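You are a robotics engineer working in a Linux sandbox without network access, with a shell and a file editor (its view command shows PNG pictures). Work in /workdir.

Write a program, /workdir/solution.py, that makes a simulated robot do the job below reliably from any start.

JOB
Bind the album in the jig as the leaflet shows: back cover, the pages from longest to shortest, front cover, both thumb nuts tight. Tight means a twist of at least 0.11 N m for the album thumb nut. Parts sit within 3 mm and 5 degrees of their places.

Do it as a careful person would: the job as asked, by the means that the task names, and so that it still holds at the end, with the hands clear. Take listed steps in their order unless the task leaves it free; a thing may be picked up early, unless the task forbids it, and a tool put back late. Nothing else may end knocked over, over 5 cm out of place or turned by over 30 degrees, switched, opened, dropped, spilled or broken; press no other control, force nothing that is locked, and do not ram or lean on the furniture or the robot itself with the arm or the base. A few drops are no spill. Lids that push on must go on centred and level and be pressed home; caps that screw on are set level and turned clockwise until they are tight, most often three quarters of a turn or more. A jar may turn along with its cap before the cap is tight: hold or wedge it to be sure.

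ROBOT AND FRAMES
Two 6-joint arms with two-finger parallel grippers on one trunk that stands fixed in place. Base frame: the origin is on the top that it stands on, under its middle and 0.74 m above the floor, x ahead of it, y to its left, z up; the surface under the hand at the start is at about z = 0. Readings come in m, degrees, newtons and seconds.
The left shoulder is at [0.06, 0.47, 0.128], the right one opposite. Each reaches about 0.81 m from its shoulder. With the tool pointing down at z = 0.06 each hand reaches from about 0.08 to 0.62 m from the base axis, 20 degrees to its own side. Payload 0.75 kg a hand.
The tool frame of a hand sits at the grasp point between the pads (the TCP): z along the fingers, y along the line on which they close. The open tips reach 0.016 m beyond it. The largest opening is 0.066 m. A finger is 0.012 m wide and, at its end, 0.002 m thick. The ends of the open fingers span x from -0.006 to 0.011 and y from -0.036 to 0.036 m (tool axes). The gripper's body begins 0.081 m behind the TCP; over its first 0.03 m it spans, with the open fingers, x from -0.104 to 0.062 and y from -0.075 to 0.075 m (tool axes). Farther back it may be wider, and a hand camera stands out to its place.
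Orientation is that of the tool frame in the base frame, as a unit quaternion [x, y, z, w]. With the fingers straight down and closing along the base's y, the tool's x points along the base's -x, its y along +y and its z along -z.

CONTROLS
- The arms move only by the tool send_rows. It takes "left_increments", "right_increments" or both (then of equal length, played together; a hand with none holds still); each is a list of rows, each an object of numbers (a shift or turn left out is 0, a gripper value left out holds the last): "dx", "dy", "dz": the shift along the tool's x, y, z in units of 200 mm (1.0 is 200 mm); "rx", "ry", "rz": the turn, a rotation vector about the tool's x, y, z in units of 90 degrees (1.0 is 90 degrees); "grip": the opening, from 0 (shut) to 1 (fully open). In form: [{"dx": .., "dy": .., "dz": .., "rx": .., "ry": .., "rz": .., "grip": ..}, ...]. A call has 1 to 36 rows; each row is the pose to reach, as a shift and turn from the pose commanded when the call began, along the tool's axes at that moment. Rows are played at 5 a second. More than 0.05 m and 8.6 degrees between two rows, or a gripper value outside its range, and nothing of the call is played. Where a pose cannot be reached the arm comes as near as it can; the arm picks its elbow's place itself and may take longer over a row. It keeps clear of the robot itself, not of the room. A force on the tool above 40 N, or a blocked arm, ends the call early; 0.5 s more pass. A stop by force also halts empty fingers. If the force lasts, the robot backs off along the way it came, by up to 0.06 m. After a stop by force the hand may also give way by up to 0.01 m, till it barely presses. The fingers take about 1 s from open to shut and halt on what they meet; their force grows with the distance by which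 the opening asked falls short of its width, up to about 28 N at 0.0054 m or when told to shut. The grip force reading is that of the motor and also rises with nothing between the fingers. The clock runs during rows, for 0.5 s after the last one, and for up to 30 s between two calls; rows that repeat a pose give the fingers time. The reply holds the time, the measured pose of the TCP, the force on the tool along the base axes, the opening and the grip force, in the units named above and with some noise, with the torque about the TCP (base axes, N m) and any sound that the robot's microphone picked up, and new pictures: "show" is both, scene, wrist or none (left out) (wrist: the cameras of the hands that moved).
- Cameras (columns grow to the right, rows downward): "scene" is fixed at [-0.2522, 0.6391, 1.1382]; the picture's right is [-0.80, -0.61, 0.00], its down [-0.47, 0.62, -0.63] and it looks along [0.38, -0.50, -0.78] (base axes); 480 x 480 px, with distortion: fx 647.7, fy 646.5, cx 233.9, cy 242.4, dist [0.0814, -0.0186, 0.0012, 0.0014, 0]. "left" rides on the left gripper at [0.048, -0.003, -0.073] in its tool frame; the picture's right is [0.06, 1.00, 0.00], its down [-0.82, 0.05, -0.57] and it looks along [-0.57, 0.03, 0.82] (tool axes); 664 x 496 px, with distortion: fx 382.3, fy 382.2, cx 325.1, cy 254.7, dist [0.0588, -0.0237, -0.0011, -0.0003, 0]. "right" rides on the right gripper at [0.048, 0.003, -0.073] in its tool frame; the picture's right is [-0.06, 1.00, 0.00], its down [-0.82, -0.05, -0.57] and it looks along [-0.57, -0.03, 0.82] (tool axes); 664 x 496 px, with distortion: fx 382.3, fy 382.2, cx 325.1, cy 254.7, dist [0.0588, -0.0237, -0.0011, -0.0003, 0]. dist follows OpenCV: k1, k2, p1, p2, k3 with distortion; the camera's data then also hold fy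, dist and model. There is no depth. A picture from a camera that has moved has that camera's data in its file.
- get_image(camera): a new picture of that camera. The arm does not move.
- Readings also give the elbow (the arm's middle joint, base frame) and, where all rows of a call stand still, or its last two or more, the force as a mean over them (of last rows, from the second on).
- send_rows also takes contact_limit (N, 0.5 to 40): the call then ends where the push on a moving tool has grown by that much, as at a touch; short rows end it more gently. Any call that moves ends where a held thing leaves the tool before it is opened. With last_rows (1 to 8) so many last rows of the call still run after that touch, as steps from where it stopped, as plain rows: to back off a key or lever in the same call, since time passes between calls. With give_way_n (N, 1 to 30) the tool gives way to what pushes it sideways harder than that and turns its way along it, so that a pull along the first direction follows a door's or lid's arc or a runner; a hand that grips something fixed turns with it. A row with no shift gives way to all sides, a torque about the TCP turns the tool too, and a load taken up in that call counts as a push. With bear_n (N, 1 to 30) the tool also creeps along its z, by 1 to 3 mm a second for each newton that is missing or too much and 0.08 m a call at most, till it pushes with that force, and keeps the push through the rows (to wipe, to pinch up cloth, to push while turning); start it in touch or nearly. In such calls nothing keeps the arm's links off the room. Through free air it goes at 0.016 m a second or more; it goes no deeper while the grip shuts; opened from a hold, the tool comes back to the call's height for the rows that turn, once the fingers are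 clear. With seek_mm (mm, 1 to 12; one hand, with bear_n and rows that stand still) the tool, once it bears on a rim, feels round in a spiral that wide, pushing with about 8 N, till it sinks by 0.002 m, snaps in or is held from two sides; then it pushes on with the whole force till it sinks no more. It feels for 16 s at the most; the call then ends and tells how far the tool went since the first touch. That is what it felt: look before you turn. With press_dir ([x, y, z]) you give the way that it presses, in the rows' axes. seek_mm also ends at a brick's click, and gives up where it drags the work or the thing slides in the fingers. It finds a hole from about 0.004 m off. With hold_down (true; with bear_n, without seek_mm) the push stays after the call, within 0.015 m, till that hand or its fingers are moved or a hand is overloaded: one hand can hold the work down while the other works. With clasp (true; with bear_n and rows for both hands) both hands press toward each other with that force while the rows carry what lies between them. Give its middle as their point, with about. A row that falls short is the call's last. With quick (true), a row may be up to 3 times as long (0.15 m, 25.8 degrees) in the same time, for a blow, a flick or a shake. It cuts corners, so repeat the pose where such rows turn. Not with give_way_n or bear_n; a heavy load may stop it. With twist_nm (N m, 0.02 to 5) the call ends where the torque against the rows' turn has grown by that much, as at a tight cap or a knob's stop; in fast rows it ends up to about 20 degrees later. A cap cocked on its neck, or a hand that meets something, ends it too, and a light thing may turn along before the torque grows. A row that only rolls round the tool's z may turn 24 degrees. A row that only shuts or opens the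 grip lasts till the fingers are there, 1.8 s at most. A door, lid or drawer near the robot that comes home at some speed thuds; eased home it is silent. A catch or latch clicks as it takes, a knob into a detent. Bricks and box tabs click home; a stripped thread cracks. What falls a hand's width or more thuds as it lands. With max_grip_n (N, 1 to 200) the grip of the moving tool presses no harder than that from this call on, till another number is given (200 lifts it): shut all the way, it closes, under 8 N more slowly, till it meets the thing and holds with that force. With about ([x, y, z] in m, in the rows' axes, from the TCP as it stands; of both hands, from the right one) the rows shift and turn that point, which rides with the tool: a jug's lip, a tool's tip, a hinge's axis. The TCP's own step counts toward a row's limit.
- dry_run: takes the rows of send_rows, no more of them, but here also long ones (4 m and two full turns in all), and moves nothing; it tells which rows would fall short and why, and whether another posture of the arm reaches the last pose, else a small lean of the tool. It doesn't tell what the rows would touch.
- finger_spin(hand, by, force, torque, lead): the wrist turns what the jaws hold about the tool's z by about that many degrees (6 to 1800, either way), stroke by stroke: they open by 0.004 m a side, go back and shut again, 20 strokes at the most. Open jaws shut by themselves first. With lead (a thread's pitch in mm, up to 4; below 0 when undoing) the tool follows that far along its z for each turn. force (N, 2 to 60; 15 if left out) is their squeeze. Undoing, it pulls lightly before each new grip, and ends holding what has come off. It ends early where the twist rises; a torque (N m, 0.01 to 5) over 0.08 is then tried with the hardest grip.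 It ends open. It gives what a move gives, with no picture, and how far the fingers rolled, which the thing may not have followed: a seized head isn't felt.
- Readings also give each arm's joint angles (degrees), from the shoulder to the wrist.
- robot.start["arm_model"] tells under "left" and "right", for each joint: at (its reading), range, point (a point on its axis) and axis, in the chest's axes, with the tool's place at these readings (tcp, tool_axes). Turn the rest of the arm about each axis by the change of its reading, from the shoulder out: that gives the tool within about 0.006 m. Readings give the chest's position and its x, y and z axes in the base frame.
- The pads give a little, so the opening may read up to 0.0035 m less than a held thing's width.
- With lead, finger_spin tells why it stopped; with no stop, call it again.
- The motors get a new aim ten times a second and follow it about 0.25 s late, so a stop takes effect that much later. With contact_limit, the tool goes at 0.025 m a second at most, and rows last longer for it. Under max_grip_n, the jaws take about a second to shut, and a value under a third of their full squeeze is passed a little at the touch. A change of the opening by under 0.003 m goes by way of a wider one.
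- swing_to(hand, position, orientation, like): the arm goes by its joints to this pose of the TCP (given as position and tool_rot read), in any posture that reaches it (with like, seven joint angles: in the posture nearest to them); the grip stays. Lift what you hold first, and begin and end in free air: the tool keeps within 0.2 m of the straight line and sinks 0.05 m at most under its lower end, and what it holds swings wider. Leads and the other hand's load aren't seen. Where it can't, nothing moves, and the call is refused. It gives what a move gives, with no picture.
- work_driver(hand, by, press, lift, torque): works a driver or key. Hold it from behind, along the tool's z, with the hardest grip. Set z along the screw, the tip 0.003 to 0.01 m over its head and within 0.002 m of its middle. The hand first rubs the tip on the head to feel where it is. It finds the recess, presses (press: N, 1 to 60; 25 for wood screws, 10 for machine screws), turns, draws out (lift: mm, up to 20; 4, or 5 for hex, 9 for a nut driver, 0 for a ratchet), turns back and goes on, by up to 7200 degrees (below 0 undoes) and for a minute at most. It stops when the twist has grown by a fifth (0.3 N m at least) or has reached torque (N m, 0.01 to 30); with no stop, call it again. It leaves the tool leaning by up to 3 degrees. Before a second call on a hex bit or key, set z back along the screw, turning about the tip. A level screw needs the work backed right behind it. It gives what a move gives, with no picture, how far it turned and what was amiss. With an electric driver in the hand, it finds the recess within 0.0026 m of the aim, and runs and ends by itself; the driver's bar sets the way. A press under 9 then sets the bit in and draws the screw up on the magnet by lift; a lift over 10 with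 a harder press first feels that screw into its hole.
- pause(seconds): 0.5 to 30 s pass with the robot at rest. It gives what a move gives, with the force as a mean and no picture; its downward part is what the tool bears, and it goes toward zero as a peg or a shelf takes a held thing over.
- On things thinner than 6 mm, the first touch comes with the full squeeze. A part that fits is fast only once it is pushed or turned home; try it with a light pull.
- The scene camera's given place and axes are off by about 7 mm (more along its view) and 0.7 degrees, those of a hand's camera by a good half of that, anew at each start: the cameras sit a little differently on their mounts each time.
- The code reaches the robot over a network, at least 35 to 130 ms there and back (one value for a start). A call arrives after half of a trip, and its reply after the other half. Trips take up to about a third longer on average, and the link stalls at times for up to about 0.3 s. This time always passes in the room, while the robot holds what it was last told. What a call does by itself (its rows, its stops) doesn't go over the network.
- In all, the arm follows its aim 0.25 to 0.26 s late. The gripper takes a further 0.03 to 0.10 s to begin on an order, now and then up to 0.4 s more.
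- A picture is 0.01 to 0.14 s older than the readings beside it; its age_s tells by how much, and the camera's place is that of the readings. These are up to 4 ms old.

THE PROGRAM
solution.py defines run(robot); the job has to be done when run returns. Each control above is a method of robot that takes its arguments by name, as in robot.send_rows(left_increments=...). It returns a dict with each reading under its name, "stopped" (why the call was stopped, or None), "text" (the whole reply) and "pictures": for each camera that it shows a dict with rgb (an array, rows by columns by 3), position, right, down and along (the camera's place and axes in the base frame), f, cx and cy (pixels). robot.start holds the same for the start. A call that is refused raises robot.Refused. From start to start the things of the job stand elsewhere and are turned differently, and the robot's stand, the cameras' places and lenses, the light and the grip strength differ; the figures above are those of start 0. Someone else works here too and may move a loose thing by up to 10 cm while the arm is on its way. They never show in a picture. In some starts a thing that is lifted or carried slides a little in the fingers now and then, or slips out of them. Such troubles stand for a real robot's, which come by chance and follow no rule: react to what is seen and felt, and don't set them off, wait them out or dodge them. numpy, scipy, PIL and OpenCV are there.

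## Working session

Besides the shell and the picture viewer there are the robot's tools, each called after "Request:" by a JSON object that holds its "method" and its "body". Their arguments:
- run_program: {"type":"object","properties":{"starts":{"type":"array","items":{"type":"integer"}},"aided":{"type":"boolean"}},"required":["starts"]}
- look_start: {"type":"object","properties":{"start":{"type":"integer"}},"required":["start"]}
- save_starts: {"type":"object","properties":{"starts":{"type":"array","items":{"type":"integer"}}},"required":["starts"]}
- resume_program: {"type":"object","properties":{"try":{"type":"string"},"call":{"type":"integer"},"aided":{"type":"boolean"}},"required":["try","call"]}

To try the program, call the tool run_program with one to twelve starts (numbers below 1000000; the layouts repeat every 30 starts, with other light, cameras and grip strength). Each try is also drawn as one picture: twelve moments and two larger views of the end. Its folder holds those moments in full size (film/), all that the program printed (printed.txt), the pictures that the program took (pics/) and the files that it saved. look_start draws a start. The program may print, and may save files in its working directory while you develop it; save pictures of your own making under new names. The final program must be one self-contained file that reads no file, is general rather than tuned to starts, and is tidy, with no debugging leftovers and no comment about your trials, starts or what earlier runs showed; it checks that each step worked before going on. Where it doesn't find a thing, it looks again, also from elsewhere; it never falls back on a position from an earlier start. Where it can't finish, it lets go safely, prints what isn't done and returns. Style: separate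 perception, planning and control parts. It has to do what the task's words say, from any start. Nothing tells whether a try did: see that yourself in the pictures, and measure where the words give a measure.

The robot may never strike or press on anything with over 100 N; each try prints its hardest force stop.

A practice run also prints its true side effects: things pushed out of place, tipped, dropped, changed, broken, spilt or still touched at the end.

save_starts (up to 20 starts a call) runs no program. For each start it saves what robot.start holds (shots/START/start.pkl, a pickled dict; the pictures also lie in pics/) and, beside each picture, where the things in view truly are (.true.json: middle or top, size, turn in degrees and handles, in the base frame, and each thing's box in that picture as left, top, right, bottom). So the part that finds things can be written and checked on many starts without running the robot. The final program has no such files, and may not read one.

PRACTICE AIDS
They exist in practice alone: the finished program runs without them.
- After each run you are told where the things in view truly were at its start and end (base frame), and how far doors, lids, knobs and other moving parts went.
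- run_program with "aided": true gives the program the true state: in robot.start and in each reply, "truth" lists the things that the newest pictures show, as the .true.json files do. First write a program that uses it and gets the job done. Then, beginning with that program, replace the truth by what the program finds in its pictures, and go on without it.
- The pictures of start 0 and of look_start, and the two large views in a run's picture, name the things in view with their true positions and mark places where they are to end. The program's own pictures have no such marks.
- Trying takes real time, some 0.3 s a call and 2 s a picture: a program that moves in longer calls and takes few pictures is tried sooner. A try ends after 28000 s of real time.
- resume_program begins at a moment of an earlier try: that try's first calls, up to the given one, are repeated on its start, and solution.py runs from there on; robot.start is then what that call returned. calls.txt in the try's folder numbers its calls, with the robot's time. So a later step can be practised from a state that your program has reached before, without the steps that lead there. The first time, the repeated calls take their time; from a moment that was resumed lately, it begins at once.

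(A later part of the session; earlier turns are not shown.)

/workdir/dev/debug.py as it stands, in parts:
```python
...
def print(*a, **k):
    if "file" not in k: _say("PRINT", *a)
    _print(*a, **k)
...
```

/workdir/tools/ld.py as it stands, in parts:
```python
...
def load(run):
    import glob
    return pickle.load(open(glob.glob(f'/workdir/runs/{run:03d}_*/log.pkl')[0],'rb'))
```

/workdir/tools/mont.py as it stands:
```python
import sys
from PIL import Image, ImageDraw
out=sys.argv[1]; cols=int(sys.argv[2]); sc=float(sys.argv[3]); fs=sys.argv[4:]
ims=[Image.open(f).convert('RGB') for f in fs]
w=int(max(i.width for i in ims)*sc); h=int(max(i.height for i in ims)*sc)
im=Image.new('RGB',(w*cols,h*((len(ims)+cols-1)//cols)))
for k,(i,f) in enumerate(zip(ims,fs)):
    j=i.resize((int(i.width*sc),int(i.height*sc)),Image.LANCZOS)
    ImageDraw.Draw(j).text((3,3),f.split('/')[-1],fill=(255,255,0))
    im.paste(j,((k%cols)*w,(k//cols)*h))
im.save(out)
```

```bash
cd /workdir && ls runs runs/012_start19 | head -120; grep -n "PICK\|PRINT" runs/012_start19/log.txt; awk '/PICK red/,0' runs/012_start19/log.txt | cut -c1-220
```

```text
runs:
003_start19
004_start19
005_start19
006_start19
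006_start2
007_start19
008_start19
009_start19
010_start19
011_start19
012_start19

runs/012_start19:
calls.txt
dbg.pkl
film
film.png
fit_001.jpg
fit_002.jpg
fit_003.jpg
fit_004.jpg
fit_005.jpg
fit_006.jpg
fit_007.jpg
fit_008.jpg
fit_009.jpg
fit_010.jpg
fit_011.jpg
fit_012.jpg
fit_013.jpg
fit_014.jpg
fit_015.jpg
fit_016.jpg
fit_017.jpg
fit_018.jpg
fit_019.jpg
fit_020.jpg
fit_021.jpg
fit_022.jpg
fit_023.jpg
fit_024.jpg
fit_025.jpg
fit_026.jpg
fit_027.jpg
fit_028.jpg
fit_029.jpg
fit_030.jpg
fit_031.jpg
fit_032.jpg
fit_033.jpg
fit_034.jpg
fit_035.jpg
fit_036.jpg
fit_037.jpg
fit_038.jpg
fit_039.jpg
fit_040.jpg
fit_041.jpg
fit_042.jpg
fit_043.jpg
fit_044.jpg
fit_045.jpg
fit_046.jpg
fit_047.jpg
fit_048.jpg
fit_049.jpg
fit_050.jpg
fit_051.jpg
fit_052.jpg
fit_053.jpg
fit_054.jpg
fit_055.jpg
fit_056.jpg
fit_057.jpg
fit_058.jpg
fit_059.jpg
fit_060.jpg
fit_061.jpg
fit_062.jpg
fit_063.jpg
log.txt
pics
printed.txt
solution.py
30:[ 68.1 c32 p10] PICK back cover left [312.86  97.15  16.03  -6.31   0.02] grip [ 20.17   0.   -12.31   0.   -10.     0.  ] cost 0.7 lean 0
89:[152.5 c79 p17] PRINT back cover 0.8987341772151899 [-0.73  0.28  0.87  0.17 -0.58 -0.07]
101:[158.1 c80 p17] PICK purple page right [ 327.96 -396.79   16.01   -3.77    0.01] grip [  9.    0.  -12.5   0.    0.    0. ] cost 0.0 lean 0
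164:[217.5 c132 p24] PRINT purple page 1.0 [ 0.76  0.65  1.92 -0.08 -0.24  0.08]
173:[217.5 c132 p24] PICK blue page right [ 337.67 -244.37   16.02   -3.57    0.03] grip [  9.    0.  -12.5   0.    0.    0. ] cost 0.0 lean 0
240:[286.0 c190 p31] PRINT blue page 0.9929078014184397 [ 0.07  0.27  1.86 -0.08 -0.13  0.24]
245:[295.7 c192 p31] PICK green page left [338.53 324.67  15.99  -6.34   0.02] grip [ 11.17   0.   -12.31   0.   -10.     0.  ] cost 0.5 lean 0
299:[346.8 c237 p38] PRINT green page 1.0 [-0.59 -1.75  1.56 -0.13 -0.15  0.56]
305:[352.0 c238 p38] PICK yellow page right [ 323.22 -472.98   16.03   -3.69    0.01] grip [  9.    0.  -12.5   0.    0.    0. ] cost 0.0 lean 0
366:[414.2 c294 p45] PRINT yellow page 1.0 [-0.36 -1.71  1.65 -0.22 -0.12 -0.67]
370:[414.2 c294 p45] PICK orange page right [ 332.91 -321.05   15.93   -3.71    0.03] grip [ -0.    0.  -12.5   0.    0.    0. ] cost 0.0 lean 0
424:[477.6 c344 p52] PRINT orange page 0.9922480620155039 [-1.04 -1.97  2.66 -0.03 -0.09 -0.5 ]
428:[487.2 c346 p52] PICK red page left [321.51 172.99  15.93  -6.32   0.02] grip [ 10.09   0.   -12.45   0.    -5.     0.  ] cost 0.3 lean 0
483:[541.9 c395 p59] PRINT red page 0.7430555555555556 [5.71 2.2  3.08 0.6  0.42 1.01]
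486:[541.9 c395 p59] PICK front cover left [330.49 248.65  15.96  -6.38   0.03] grip [ 10.09   0.   -12.45   0.    -5.     0.  ] cost 0.3 lean 0
[487.2 c346 p52] PICK red page left [321.51 172.99  15.93  -6.32   0.02] grip [ 10.09   0.   -12.45   0.    -5.     0.  ] cost 0.3 lean 0
[492.0 c347 p52]   move l to [311.48 174.11  98.38 173.68   5.  ] err [-0.04  0.71 -0.82  0.19 -0.12 -0.92] F [-3.5, 5.1, -0.2]
[493.0 c349 p53]     fit red page 1.00 125/125 d [ 0.15 -0.14 -0.28  0.14  0.16  0.04] sd [0.15 0.04 0.19 0.47 0.2  0.07]
[493.0 c349 p53]     fit front cover 1.00 93/93 d [-0.28  0.48 -0.76 -0.39 -0.01 -0.07] sd [0.17 0.25 0.41 0.37 0.54 0.37]
[493.0 c349 p53]   noticed [] misfits [1.02 2.1 ]
[495.0 c350 p53]   move l to [311.66 174.05  48.38 173.67   5.  ] err [-3.32  0.16  0.83 -0.27 -0.01  0.37] F [1.1, -0.3, 2.8]
[496.0 c352 p54]     fit red page 1.00 174/174 d [ 0.08 -0.3  -0.37  0.2   0.1  -0.01] sd [0.13 0.04 0.09 0.33 0.1  0.05]
[496.0 c352 p54]     fit front cover 0.97 72/75 d [-0.04  0.91 -0.91 -0.65 -0.3  -0.77] sd [0.31 0.46 0.59 0.43 0.64 0.36]
[496.0 c352 p54]   noticed [] misfits [1.43 5.06]
[497.4 c353 p54]   move l to [311.69 173.96  42.37 173.66   5.  ] err [-0.55 -0.35 -0.45  0.17  0.34 -0.05] F [0.6, -1.6, 2.6]
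[498.5 c354 p54]   move l to [311.69 173.96  35.15 173.66   5.  ] err [ 0.14  0.04  0.08 -0.02  0.27  0.24] F [1.3, -0.6, 2.7]
[499.7 c355 p54]   move l to [311.69 173.96  28.37 173.66   5.  ] err [-0.58  0.93 -0.58  0.22 -0.28 -0.25] F [1.1, -0.2, 2.6]
[499.7 c355 p54]   lowered, left -0.6
[501.0 c356 p54]   opening l 0 -> 0.0547 32.8
[502.4 c357 p54]   move l to [310.89 174.94  47.01 174.01   5.4 ] err [ 0.26 -0.34 -0.05  0.35 -0.12 -0.18] F [0.0, 0.4, -3.8]
[503.4 c359 p55]     fit red page 1.00 155/153 d [ 0.73  0.04  0.29  0.2   0.22 -0.15] sd [0.19 0.04 0.06 0.25 0.08 0.04]
[503.4 c359 p55]   held True [ 11.54  -0.03 -11.55   0.42  -5.52  -0.4 ]
[505.1 c360 p55]   move l to [311.37 174.37  92.5  174.2    5.64] err [-0.33  1.04  0.2   0.04  0.04  0.03] F [-0.4, 1.4, -3.8]
[509.3 c361 p55]   move l to [258.79 -40.46  96.55  90.97   5.53] err [ 0.36  0.83  0.84 -0.43  0.36  0.01] F [-4.1, 11.0, -2.5]
[510.3 c363 p56]     fit red page 0.99 151/153 d [ 0.06  0.   -0.06  0.    0.02  0.02] sd [0.23 0.04 0.06 0.24 0.09 0.04]
[510.3 c363 p56]   held True [ 11.61  -0.02 -11.6    0.42  -5.54  -0.38]
[510.3 c363 p56]     fit jig 0.48 49/103 d [-1.66 -0.24  1.27 -0.01 -0.1  -0.01] sd [0.85 0.68 0.93 0.96 0.45 0.23]
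[510.3 c363 p56]   noticed [] misfits []
[511.9 c364 p56]   move l to [291.29 -39.01  90.61  90.96   5.55] err [ 1.38  1.08  0.94 -0.23 -0.05  0.07] F [-5.4, 11.6, -1.7]
[513.3 c365 p56]   move l to [291.29 -39.01  76.61  90.96   5.55] err [ 0.9   0.8  -4.12  0.04  0.01 -0.01] F [1.2, -1.8, 2.2]
[514.4 c366 p56]   move l to [291.29 -39.01  76.61  90.96   5.55] err [-1.65  0.87 -3.19  0.03  0.48 -0.12] F [-3.1, 7.1, -2.6]
[515.5 c367 p56]   move l to [291.29 -39.01  76.61  90.96   5.55] err [-1.67 -0.13 -1.62  0.1   0.24 -0.13] F [-1.3, 3.7, -3.0]
[516.5 c368 p56]   move l to [291.29 -39.01  74.98  90.96   5.55] err [ 0.39 -1.43  0.4  -0.05 -0.22  0.21] F [-0.6, -0.4, -0.7]
[517.5 c369 p56]   move l to [291.29 -39.01  75.38  90.96   5.55] err [ 0.5  -0.73 -0.59 -0.03 -0.06  0.37] F [4.2, -8.4, 0.9]
[518.4 c370 p56]   move l to [291.29 -39.01  74.79  90.96   5.55] err [ 0.9  -0.03 -1.37 -0.15  0.01 -0.25] F [4.9, -9.6, 0.4]
[519.4 c371 p56]   move l to [291.29 -39.01  76.61  90.96   5.55] err [ 0.26  1.89 -3.09  0.02  0.49 -0.28] F [-2.7, 2.3, -3.5]
[520.3 c372 p56]   move l to [291.29 -39.01  76.61  90.96   5.55] err [ 0.54  0.06 -0.1  -0.05  0.1   0.03] F [-0.1, 0.4, -1.8]
[521.4 c374 p57]     fit red page 1.00 155/155 d [-0.08 -0.01 -0.    0.03 -0.04  0.01] sd [0.22 0.04 0.06 0.25 0.09 0.04]
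[521.4 c374 p57]   held True [ 11.52  -0.01 -11.62   0.45  -5.5   -0.37]
[522.6 c375 p57]   move l to [291.31 -39.1   76.9   90.95   5.51] err [0.14 0.57 0.27 0.1  0.23 0.31] F [0.3, -2.3, -0.1]
[523.5 c376 p57]   move l to [291.31 -39.1   77.17  90.95   5.51] err [ 0.48 -1.66  0.22 -0.16 -0.35  0.19] F [4.2, -8.6, -0.5]
[524.5 c377 p57]   move l to [291.31 -39.1   77.39  90.95   5.51] err [ 0.22  0.36 -1.9  -0.01  0.13 -0.3 ] F [6.6, -11.5, 0.6]
[525.4 c378 p57]   move l to [291.31 -39.1   75.49  90.95   5.51] err [-0.08  0.66  0.1  -0.    0.13 -0.14] F [5.1, -8.2, -0.6]
[526.3 c379 p57]   move l to [291.31 -39.1   75.59  90.95   5.51] err [-0.07  0.66  0.2   0.    0.13  0.02] F [0.6, -1.1, -1.1]
[527.3 c380 p57]   move l to [291.31 -39.1   75.79  90.95   5.51] err [-0.17  0.87  0.09  0.09  0.22  0.01] F [-2.6, 4.9, -3.1]
[528.2 c381 p57]   move l to [291.31 -39.1   75.88  90.95   5.51] err [ 0.98 -1.47  1.83 -0.25 -0.43  0.03] F [0.7, -1.5, -0.9]
[529.2 c382 p57]   move l to [291.31 -39.1   74.62  90.95   5.51] err [ 0.39 -0.45  1.09 -0.15 -0.18  0.2 ] F [3.0, -6.3, 1.9]
[530.3 c383 p57]   move l to [291.31 -39.1   69.91  90.95   5.51] err [ 0.16 -0.34  2.8  -0.17 -0.2  -0.25] F [1.8, -3.6, 1.6]
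[531.2 c384 p57]   move l to [291.31 -39.1   68.42  90.95   5.51] err [ 0.24 -0.34  3.01 -0.24 -0.27 -0.06] F [1.0, -3.1, 2.6]
[532.2 c385 p57]   move l to [291.31 -39.1   67.77  90.95   5.51] err [-0.26  0.79 -0.16 -0.07  0.05 -0.05] F [-4.8, 8.4, 1.3]
[533.1 c386 p57]   move l to [291.31 -39.1   64.12  90.95   5.51] err [ 0.31 -0.02  3.21 -0.23 -0.11 -0.03] F [-2.5, 6.7, 5.4]
[534.1 c387 p57]   move l to [291.31 -39.1   64.12  90.95   5.51] err [ 0.41 -0.12  3.11 -0.21 -0.1   0.29] F [-2.6, 6.7, 5.2]
[534.1 c387 p57]   lowered, left 3.1
[535.1 c389 p58]     fit red page 0.99 154/155 d [ 0.26  0.05  0.03 -0.31 -0.09  0.01] sd [0.23 0.05 0.06 0.3  0.09 0.04]
[535.1 c389 p58]   held True [ 11.76  -0.12 -11.6    0.13  -5.41  -0.35]
[536.4 c390 p58]   move l to [291.2  -38.87  61.91  90.91   5.41] err [ 2.17 -1.1   4.69 -0.33 -0.6  -0.18] F [-1.8, 3.9, 10.2]
[537.6 c391 p58]   move l to [291.2  -38.87  61.6   90.91   5.41] err [ 2.36 -1.3   4.51 -0.41 -0.68 -0.17] F [2.0, -1.6, 14.2]
[537.6 c391 p58]   lowered, left 9.5
[538.7 c392 p58]   opening l 66 -> 0.0659 0.0
[540.9 c393 p58]   move l to [291.68 -36.32 120.    91.07   4.36] err [-0.06 -0.43 -3.62  0.18  0.59  0.15] F [3.5, -6.5, -1.8]
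[541.9 c395 p59] PRINT red page 0.7430555555555556 [5.71 2.2  3.08 0.6  0.42 1.01]
[541.9 c395 p59]     fit jig 0.60 248/399 d [ 0.45 -0.33  2.53 -0.5  -1.02 -0.26] sd [0.41 0.31 0.3  0.47 0.27 0.12]
[541.9 c395 p59]   noticed [] misfits []
[541.9 c395 p59] PICK front cover left [330.49 248.65  15.96  -6.38   0.03] grip [ 10.09   0.   -12.45   0.    -5.     0.  ] cost 0.3 lean 0
[546.5 c396 p59]   move l to [320.46 249.77  98.41 173.62   5.  ] err [-3.52 -1.83  4.02  0.89 -0.28  0.16] F [4.5, -4.2, 0.1]
[547.5 c398 p60]     fit front cover 1.00 118/118 d [-0.11 -0.14  0.05  0.16  0.2  -0.01] sd [0.15 0.04 0.19 0.47 0.21 0.08]
[547.5 c398 p60]   noticed [] misfits [0.94]
[549.3 c399 p60]   move l to [320.41 249.77  48.41 173.62   5.  ] err [ 1.94 -0.8   2.36  0.58 -0.16 -0.01] F [0.7, -0.3, 3.8]
[550.4 c401 p61]     fit front cover 1.00 165/165 d [-0.08 -0.22 -0.1   0.23  0.17  0.02] sd [0.13 0.04 0.09 0.32 0.12 0.05]
[550.4 c401 p61]   noticed [] misfits [1.2]
[551.7 c402 p61]   move l to [320.34 249.75  42.41 173.62   5.  ] err [ 0.78  0.61 -0.72  0.08  0.11 -0.83] F [-0.9, 1.0, 2.4]
[552.6 c403 p61]   move l to [320.34 249.75  41.69 173.62   5.  ] err [-1.31  0.26 -1.08  0.    0.12 -0.35] F [4.2, -3.4, -0.8]
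[553.6 c404 p61]   move l to [320.34 249.75  40.61 173.62   5.  ] err [-1.51  0.05 -0.    0.01  0.12 -0.12] F [-0.5, 0.5, -0.3]
[554.5 c405 p61]   move l to [320.34 249.75  40.61 173.62   5.  ] err [-1.13 -0.2   0.06  0.14  0.24  0.56] F [-2.6, 1.3, 0.1]
[555.5 c406 p61]   move l to [320.34 249.75  40.67 173.62   5.  ] err [-1.05 -0.63  0.01  0.23  0.11 -0.02] F [-2.1, 1.8, 0.1]
[556.4 c407 p61]   move l to [320.34 249.75  40.68 173.62   5.  ] err [-0.85 -0.73  0.1   0.23  0.11 -0.02] F [-3.3, 1.2, -0.5]
[557.4 c408 p61]   move l to [320.34 249.75  40.78 173.62   5.  ] err [-0.44 -0.47 -0.17  0.1  -0.01 -0.7 ] F [-3.4, 4.0, 1.1]
[558.3 c409 p61]   move l to [320.34 249.75  40.61 173.62   5.  ] err [-0.14 -0.48 -0.4  -0.01  0.   -0.46] F [-4.3, 4.4, 0.6]
[559.5 c410 p61]   move l to [320.34 249.75  34.32 173.62   5.  ] err [ 2.79 -1.3   0.86  0.25 -0.2   0.49] F [0.8, -1.1, 2.0]
[560.7 c411 p61]   move l to [320.34 249.75  28.41 173.62   5.  ] err [ 1.13 -0.14  0.93  0.07  0.18 -0.03] F [1.2, 0.7, 2.9]
[561.6 c412 p61]   move l to [320.34 249.75  28.41 173.62   5.  ] err [-2.71 -0.35 -2.45  0.    0.19 -0.1 ] F [5.1, -3.4, -0.7]
[561.6 c412 p61]   lowered, left -2.4
[562.8 c413 p61]   opening l 0 -> 0.055 32.9
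[563.9 c414 p61]   move l to [317.51 249.3   45.96 173.96   4.83] err [-1.31  1.08 -3.25 -0.1   0.16  0.19] F [-0.3, -0.1, -4.0]
[564.9 c416 p62]     fit front cover 0.98 180/184 d [ 0.05  0.07 -0.42  0.21  0.04  0.01] sd [0.09 0.04 0.06 0.27 0.07 0.05]
[564.9 c416 p62]   held True [ 12.81  -0.05 -10.41   0.2   -4.89  -0.1 ]
[566.8 c417 p62]   move l to [316.28 250.3   92.5  173.89   4.67] err [ 0.3  -0.83  0.08  0.17  0.01 -0.17] F [-0.9, -0.2, -5.0]
[571.0 c418 p62]   move l to [258.47 -40.67  95.42  90.67   4.89] err [ 3.52  3.18 -0.15 -0.68  0.39 -0.19] F [-4.9, 10.8, -1.8]
[572.0 c420 p63]     fit front cover 0.89 164/185 d [-0.    0.03 -0.03 -0.08 -0.03 -0.01] sd [0.1  0.05 0.07 0.26 0.08 0.05]
[572.0 c420 p63]   held True [ 12.81  -0.1  -10.45   0.11  -4.86  -0.11]
[572.0 c420 p63]   find jig pic 63 False
[572.0 c420 p63]     fit jig 0.21 25/143 d [ 0.21  1.55 -1.72 -0.72 -0.14 -1.22] sd [0.12 0.25 0.22 0.37 0.1  0.05]
[572.0 c420 p63]   noticed [] misfits []
[572.0 c420 p63] Traceback (most recent call last):
  File "solution.py", line 1201, in run
    try: _run(_Robot(robot))
         ~~~~^^^^^^^^^^^^^^^
  File "solution.py", line 1121, in run
    Binder(robot).bind()
    ~~~~~~~~~~~~~~~~~~^^
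  File "solution.py", line 1115, in bind
    self.stack(number, sheet)
    ~~~~~~~~~~^^^^^^^^^^^^^^^
  File "solution.py", line 1092, in stack
    arm.move(tool(entry + 22 * MM))
             ~~~~^^^^^^^^^^^^^^^^^
  File "solution.py", line 1082, in tool
    low = tipped(place(), grip.lean)
                 ~~~~~^^
  File "solution.py", line 1079, in place
    return album.pose @ sheet_place(number, sheet, self.first)
           ~~~~~~~~~~~^~~~~~~~~~~~~~~~~~~~~~~~~~~~~~~~~~~~~~~~
ValueError: matmul: Input operand 0 does not have enough dimensions (has 0, gufunc core with signature (n?,k),(k,m?)->(n?,m?) requires 1)

[572.0 c420 p63] cal left [ 1.01  0.69 -0.54 -3.55 -0.81 -3.75 -0.02  0.17] [-0.03 -1.31  1.86 -0.25  0.19 -0.3 ] [-0.19  0.1   0.04] mount [ 49.37  -1.81 -69.39] white [  0.02  -0.01 176.  ]
[572.0 c420 p63] cal right [-0.03  0.37 -0.26 -0.22 -0.67  1.74 -0.13 -0.04] [ 0.03  1.31  0.68 -0.41 -0.15 -1.19] [ 0.44 -0.02  0.02] mount [ 43.68   5.99 -66.51] white [ -0.    -0.01 151.67]
[572.0 c420 p63] cpu 61.76958501200001
```

View /workdir/runs/012_start19/film.png

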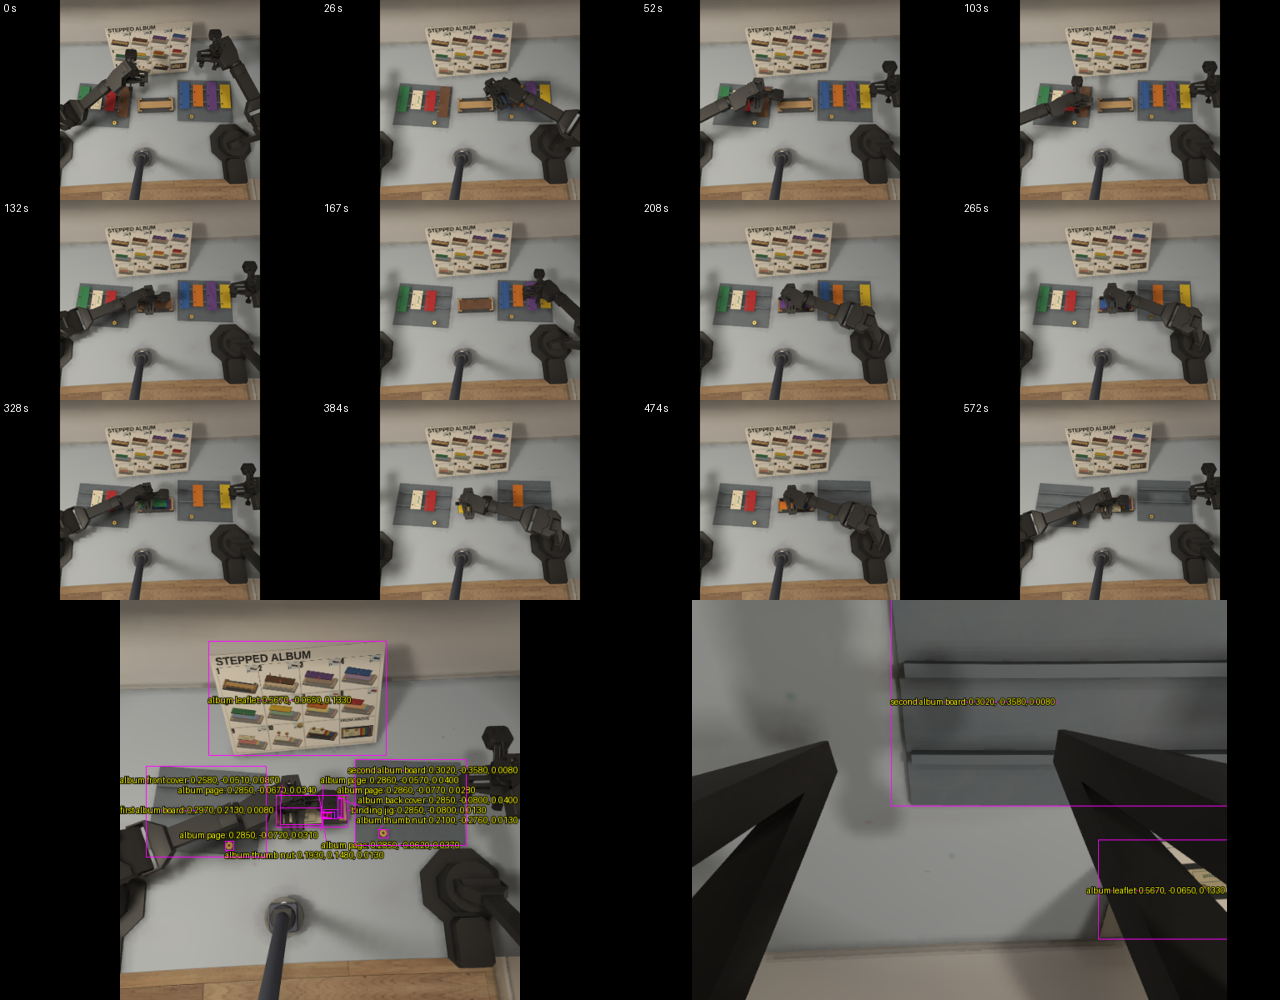

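```bash
cd /workdir && R=runs/012_start19; python3 tools/mont.py view/m.png 3 0.85 $R/fit_017.jpg $R/fit_024.jpg $R/fit_038.jpg $R/fit_052.jpg $R/fit_056.jpg $R/fit_059.jpg; grep -n "fit jig" $R/log.txt | cut -c1-170
```

```text
32:[104.3 c35 p11]     fit jig 1.00 74/71 d [-1.04  0.12 -1.29  0.39  0.45 -0.16] sd [0.24 0.62 0.77 0.54 0.41 0.33]
57:[126.5 c53 p14]     fit jig 0.97 86/90 d [-0.05  0.02 -0.68  0.56  0.14  0.13] sd [0.14 0.28 0.41 0.47 0.15 0.1 ]
91:[152.5 c79 p17]     fit jig 0.82 173/210 d [ 1.36 -0.    0.55 -0.13 -0.92 -0.14] sd [0.3  0.12 0.28 0.26 0.14 0.07]
127:[185.3 c100 p21]     fit jig 0.78 69/91 d [-0.29 -1.46 -1.   -0.44 -0.38  0.2 ] sd [0.41 0.28 0.7  0.21 0.3  0.14]
166:[217.5 c132 p24]     fit jig 0.79 186/231 d [ 0.62 -0.16  1.98 -0.4   0.59  0.05] sd [0.27 0.15 0.26 0.29 0.14 0.08]
175:[225.5 c135 p25]     fit jig 0.82 73/87 d [ 1.64 -1.06 -0.2   0.16 -0.35 -0.24] sd [0.38 0.7  1.45 0.83 0.47 0.31]
180:[228.5 c138 p26]     fit jig 0.94 34/37 d [ 0.34  1.62  0.6   0.77 -0.14  0.14] sd [0.45 0.82 1.5  0.61 0.54 0.39]
204:[252.3 c157 p28]     fit jig 0.78 66/82 d [-0.97 -1.04  0.45 -1.1   0.66 -0.2 ] sd [0.39 0.29 0.68 0.31 0.31 0.13]
241:[286.0 c190 p31]     fit jig 0.79 206/259 d [ 0.08 -0.05  1.91 -0.13  0.14 -0.01] sd [0.32 0.16 0.25 0.32 0.29 0.08]
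274:[324.7 c216 p35]     fit jig 0.70 62/84 d [ 0.49 -3.83 -1.23 -4.26 -0.81  0.34] sd [0.4  0.26 0.57 0.22 0.18 0.1 ]
300:[346.8 c237 p38]     fit jig 0.57 188/329 d [ 0.24 -0.1   1.65 -0.22  0.19 -0.  ] sd [0.24 0.22 0.22 0.43 0.15 0.09]
332:[384.1 c263 p42]     fit jig 0.42 44/105 d [-0.25  1.36  0.64  0.1   0.2  -1.54] sd [0.47 0.56 0.83 0.85 0.4  0.19]
367:[414.2 c294 p45]     fit jig 0.63 204/323 d [-0.09 -0.16  1.51 -0.34 -0.64 -0.04] sd [0.34 0.28 0.26 0.49 0.27 0.1 ]
390:[443.0 c312 p49]     fit jig 0.46 38/85 d [-1.82  0.48 -0.17  0.05 -0.65 -1.16] sd [1.69 0.79 1.62 0.85 0.37 0.17]
425:[477.6 c344 p52]     fit jig 0.58 214/373 d [ 0.13  0.04  2.21 -0.14 -1.15 -0.28] sd [0.31 0.32 0.3  0.48 0.25 0.15]
449:[510.3 c363 p56]     fit jig 0.48 49/103 d [-1.66 -0.24  1.27 -0.01 -0.1  -0.01] sd [0.85 0.68 0.93 0.96 0.45 0.23]
484:[541.9 c395 p59]     fit jig 0.60 248/399 d [ 0.45 -0.33  2.53 -0.5  -1.02 -0.26] sd [0.41 0.31 0.3  0.47 0.27 0.12]
514:[572.0 c420 p63]     fit jig 0.21 25/143 d [ 0.21  1.55 -1.72 -0.72 -0.14 -1.22] sd [0.12 0.25 0.22 0.37 0.1  0.05]
```

View /workdir/view/m.png

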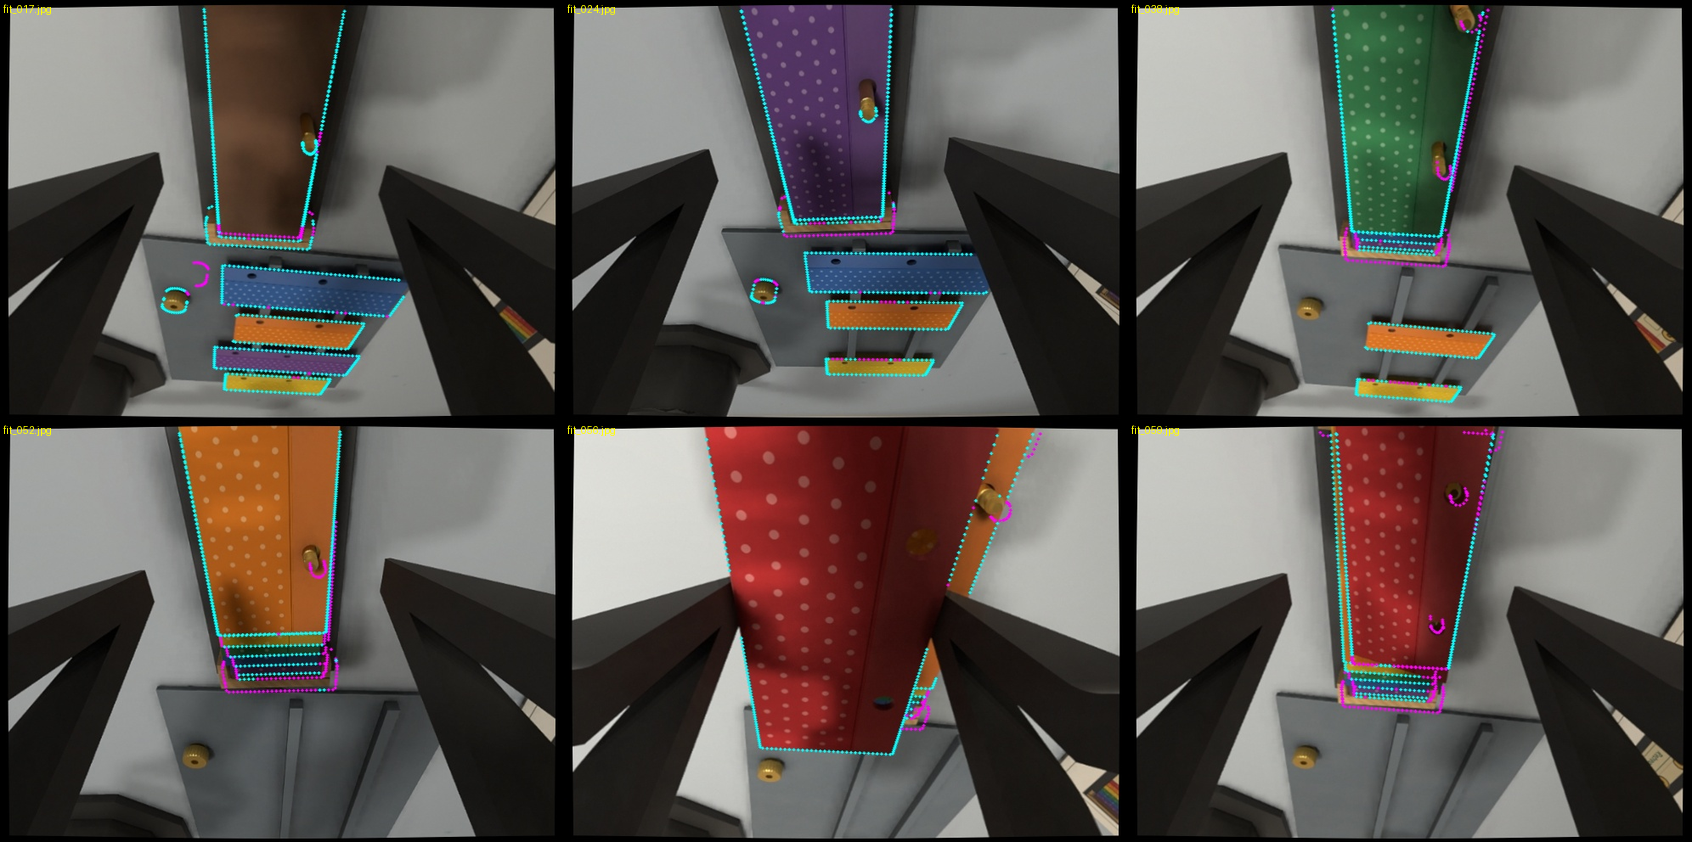

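```bash
cd /workdir && python3 - <<'E'
import json,pickle,glob
for f in sorted(glob.glob('shots/19/pics/*scene*.true.json')):
    d=json.load(open(f))
    for t in (d if isinstance(d,list) else d.get('things',d)): print(t)
D=pickle.load(open('runs/012_start19/dbg.pkl','rb'))
print(D.keys())
for t in D['truth']: print(t)
E
ls runs/012_start19/pics | head -20; cat runs/012_start19/printed.txt | head -20
```

```text
{'name': 'binding jig', 'centre': [0.285, -0.08, 0.013], 'size': [0.2, 0.084, 0.027], 'yaw': -90.0, 'tilt': 0, 'foot_top_z': [0.0, 0.027], 'box': [187, 234, 273, 272]}
{'name': 'album back cover', 'centre': [0.31, 0.097, 0.034], 'size': [0.176, 0.056, 0.035], 'yaw': -6.0, 'tilt': 0, 'foot_top_z': [0.016, 0.051], 'box': [137, 208, 168, 282]}
{'name': 'album page', 'centre': [0.324, -0.398, 0.018], 'size': [0.168, 0.056, 0.003], 'yaw': -4.0, 'tilt': 0, 'foot_top_z': [0.016, 0.019], 'box': [350, 196, 378, 265]}
{'name': 'album page', 'centre': [0.334, -0.246, 0.018], 'size': [0.158, 0.056, 0.003], 'yaw': -4.0, 'tilt': 0, 'foot_top_z': [0.016, 0.019], 'box': [287, 196, 311, 261]}
{'name': 'album page', 'centre': [0.335, 0.323, 0.018], 'size': [0.148, 0.056, 0.003], 'yaw': -6.0, 'tilt': 0, 'foot_top_z': [0.016, 0.019], 'box': [42, 206, 73, 240]}
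{'name': 'album page', 'centre': [0.319, -0.473, 0.018], 'size': [0.138, 0.056, 0.003], 'yaw': -4.0, 'tilt': 0, 'foot_top_z': [0.016, 0.019], 'box': [383, 202, 411, 260]}
{'name': 'album page', 'centre': [0.329, -0.322, 0.018], 'size': [0.128, 0.056, 0.003], 'yaw': -4.0, 'tilt': 0, 'foot_top_z': [0.016, 0.019], 'box': [318, 203, 344, 256]}
{'name': 'album page', 'centre': [0.318, 0.172, 0.018], 'size': [0.118, 0.056, 0.003], 'yaw': -6.0, 'tilt': 0, 'foot_top_z': [0.016, 0.019], 'box': [105, 217, 136, 268]}
{'name': 'album front cover', 'centre': [0.326, 0.248, 0.018], 'size': [0.108, 0.056, 0.003], 'yaw': -6.0, 'tilt': 0, 'foot_top_z': [0.016, 0.019], 'box': [73, 233, 102, 263]}
{'name': 'album thumb nut', 'centre': [0.193, 0.148, 0.013], 'size': [0.022, 0.022, 0.014], 'yaw': -96.0, 'tilt': 0, 'foot_top_z': [0.006, 0.02], 'box': [126, 289, 136, 300]}
{'name': 'album thumb nut', 'centre': [0.21, -0.276, 0.013], 'size': [0.022, 0.022, 0.014], 'yaw': -94.0, 'tilt': 0, 'foot_top_z': [0.006, 0.02], 'box': [310, 275, 321, 285]}
{'name': 'second album board', 'centre': [0.302, -0.358, 0.008], 'size': [0.304, 0.24, 0.016], 'yaw': -94.0, 'tilt': 0, 'foot_top_z': [0.0, 0.016], 'box': [282, 191, 415, 294]}
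{'name': 'album leaflet', 'centre': [0.567, -0.065, 0.133], 'size': [0.42, 0.193, 0.265], 'yaw': -87.0, 'tilt': 0, 'foot_top_z': [0.0, 0.265], 'box': [106, 49, 319, 180]}
{'name': 'first album board', 'centre': [0.297, 0.213, 0.008], 'size': [0.304, 0.24, 0.016], 'yaw': -96.0, 'tilt': 0, 'foot_top_z': [0.0, 0.016], 'box': [40, 199, 175, 308]}
dict_keys(['pics', 't', 'calls', 'moves', 'shots', 'truth'])
{'name': 'binding jig', 'centre': [0.285, -0.08, 0.013], 'size': [0.2, 0.084, 0.027], 'yaw': -90.0, 'tilt': 0, 'foot_top_z': [0.0, 0.027]}
{'name': 'album back cover', 'centre': [0.285, -0.08, 0.04], 'size': [0.176, 0.056, 0.035], 'yaw': -90.0, 'tilt': 0, 'foot_top_z': [0.022, 0.057]}
{'name': 'album page', 'centre': [0.286, -0.077, 0.028], 'size': [0.168, 0.056, 0.003], 'yaw': -90.0, 'tilt': 0, 'foot_top_z': [0.027, 0.03]}
{'name': 'album page', 'centre': [0.285, -0.072, 0.031], 'size': [0.158, 0.056, 0.003], 'yaw': -91.0, 'tilt': 0, 'foot_top_z': [0.03, 0.033]}
{'name': 'album page', 'centre': [0.285, -0.067, 0.034], 'size': [0.148, 0.056, 0.003], 'yaw': -90.0, 'tilt': 0, 'foot_top_z': [0.033, 0.036]}
{'name': 'album page', 'centre': [0.285, -0.062, 0.037], 'size': [0.138, 0.056, 0.003], 'yaw': -90.0, 'tilt': 0, 'foot_top_z': [0.036, 0.039]}
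{'name': 'album page', 'centre': [0.286, -0.057, 0.04], 'size': [0.128, 0.056, 0.003], 'yaw': -90.0, 'tilt': 0, 'foot_top_z': [0.039, 0.042]}
{'name': 'album page', 'centre': [0.288, -0.051, 0.053], 'size': [0.118, 0.056, 0.003], 'yaw': -88.0, 'tilt': 21, 'foot_top_z': [0.042, 0.065]}
{'name': 'album front cover', 'centre': [0.258, -0.051, 0.087], 'size': [0.108, 0.056, 0.003], 'yaw': -89.0, 'tilt': 1, 'foot_top_z': [0.085, 0.09]}
{'name': 'album thumb nut', 'centre': [0.193, 0.148, 0.013], 'size': [0.022, 0.022, 0.014], 'yaw': -96.0, 'tilt': 0, 'foot_top_z': [0.006, 0.02]}
{'name': 'album thumb nut', 'centre': [0.21, -0.276, 0.013], 'size': [0.022, 0.022, 0.014], 'yaw': -94.0, 'tilt': 0, 'foot_top_z': [0.006, 0.02]}
{'name': 'second album board', 'centre': [0.302, -0.358, 0.008], 'size': [0.304, 0.24, 0.016], 'yaw': -94.0, 'tilt': 0, 'foot_top_z': [0.0, 0.016]}
{'name': 'first album board', 'centre': [0.297, 0.213, 0.008], 'size': [0.304, 0.24, 0.016], 'yaw': -96.0, 'tilt': 0, 'foot_top_z': [0.0, 0.016]}
{'name': 'album leaflet', 'centre': [0.567, -0.065, 0.133], 'size': [0.42, 0.193, 0.265], 'yaw': -87.0, 'tilt': 0, 'foot_top_z': [0.0, 0.265]}
000_left.json
000_left.png
000_right.json
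000_right.png
000_scene.json
000_scene.png
005_right.json
005_right.png
009_right.json
009_right.png
013_right.json
013_right.png
017_right.json
017_right.png
021_right.json
021_right.png
026_left.json
026_left.png
030_left.json
030_left.png
back cover 0.8987341772151899 [-0.73  0.28  0.87  0.17 -0.58 -0.07]
purple page 1.0 [ 0.76  0.65  1.92 -0.08 -0.24  0.08]
blue page 0.9929078014184397 [ 0.07  0.27  1.86 -0.08 -0.13  0.24]
green page 1.0 [-0.59 -1.75  1.56 -0.13 -0.15  0.56]
yellow page 1.0 [-0.36 -1.71  1.65 -0.22 -0.12 -0.67]
orange page 0.9922480620155039 [-1.04 -1.97  2.66 -0.03 -0.09 -0.5 ]
red page 0.7430555555555556 [5.71 2.2  3.08 0.6  0.42 1.01]
ine 1115, in bind
    self.stack(number, sheet)
    ~~~~~~~~~~^^^^^^^^^^^^^^^
  File "solution.py", line 1092, in stack
    arm.move(tool(entry + 22 * MM))
             ~~~~^^^^^^^^^^^^^^^^^
  File "solution.py", line 1082, in tool
    low = tipped(place(), grip.lean)
                 ~~~~~^^
  File "solution.py", line 1079, in place
    return album.pose @ sheet_place(number, sheet, self.first)
           ~~~~~~~~~~~^~~~~~~~~~~~~~~~~~~~~~~~~~~~~~~~~~~~~~~~
ValueError: matmul: Input operand 0 does not have enough dimensions (has 0, gufunc core with signature (n?,k),(k,m?)->(n?,m?) requires 1)
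```

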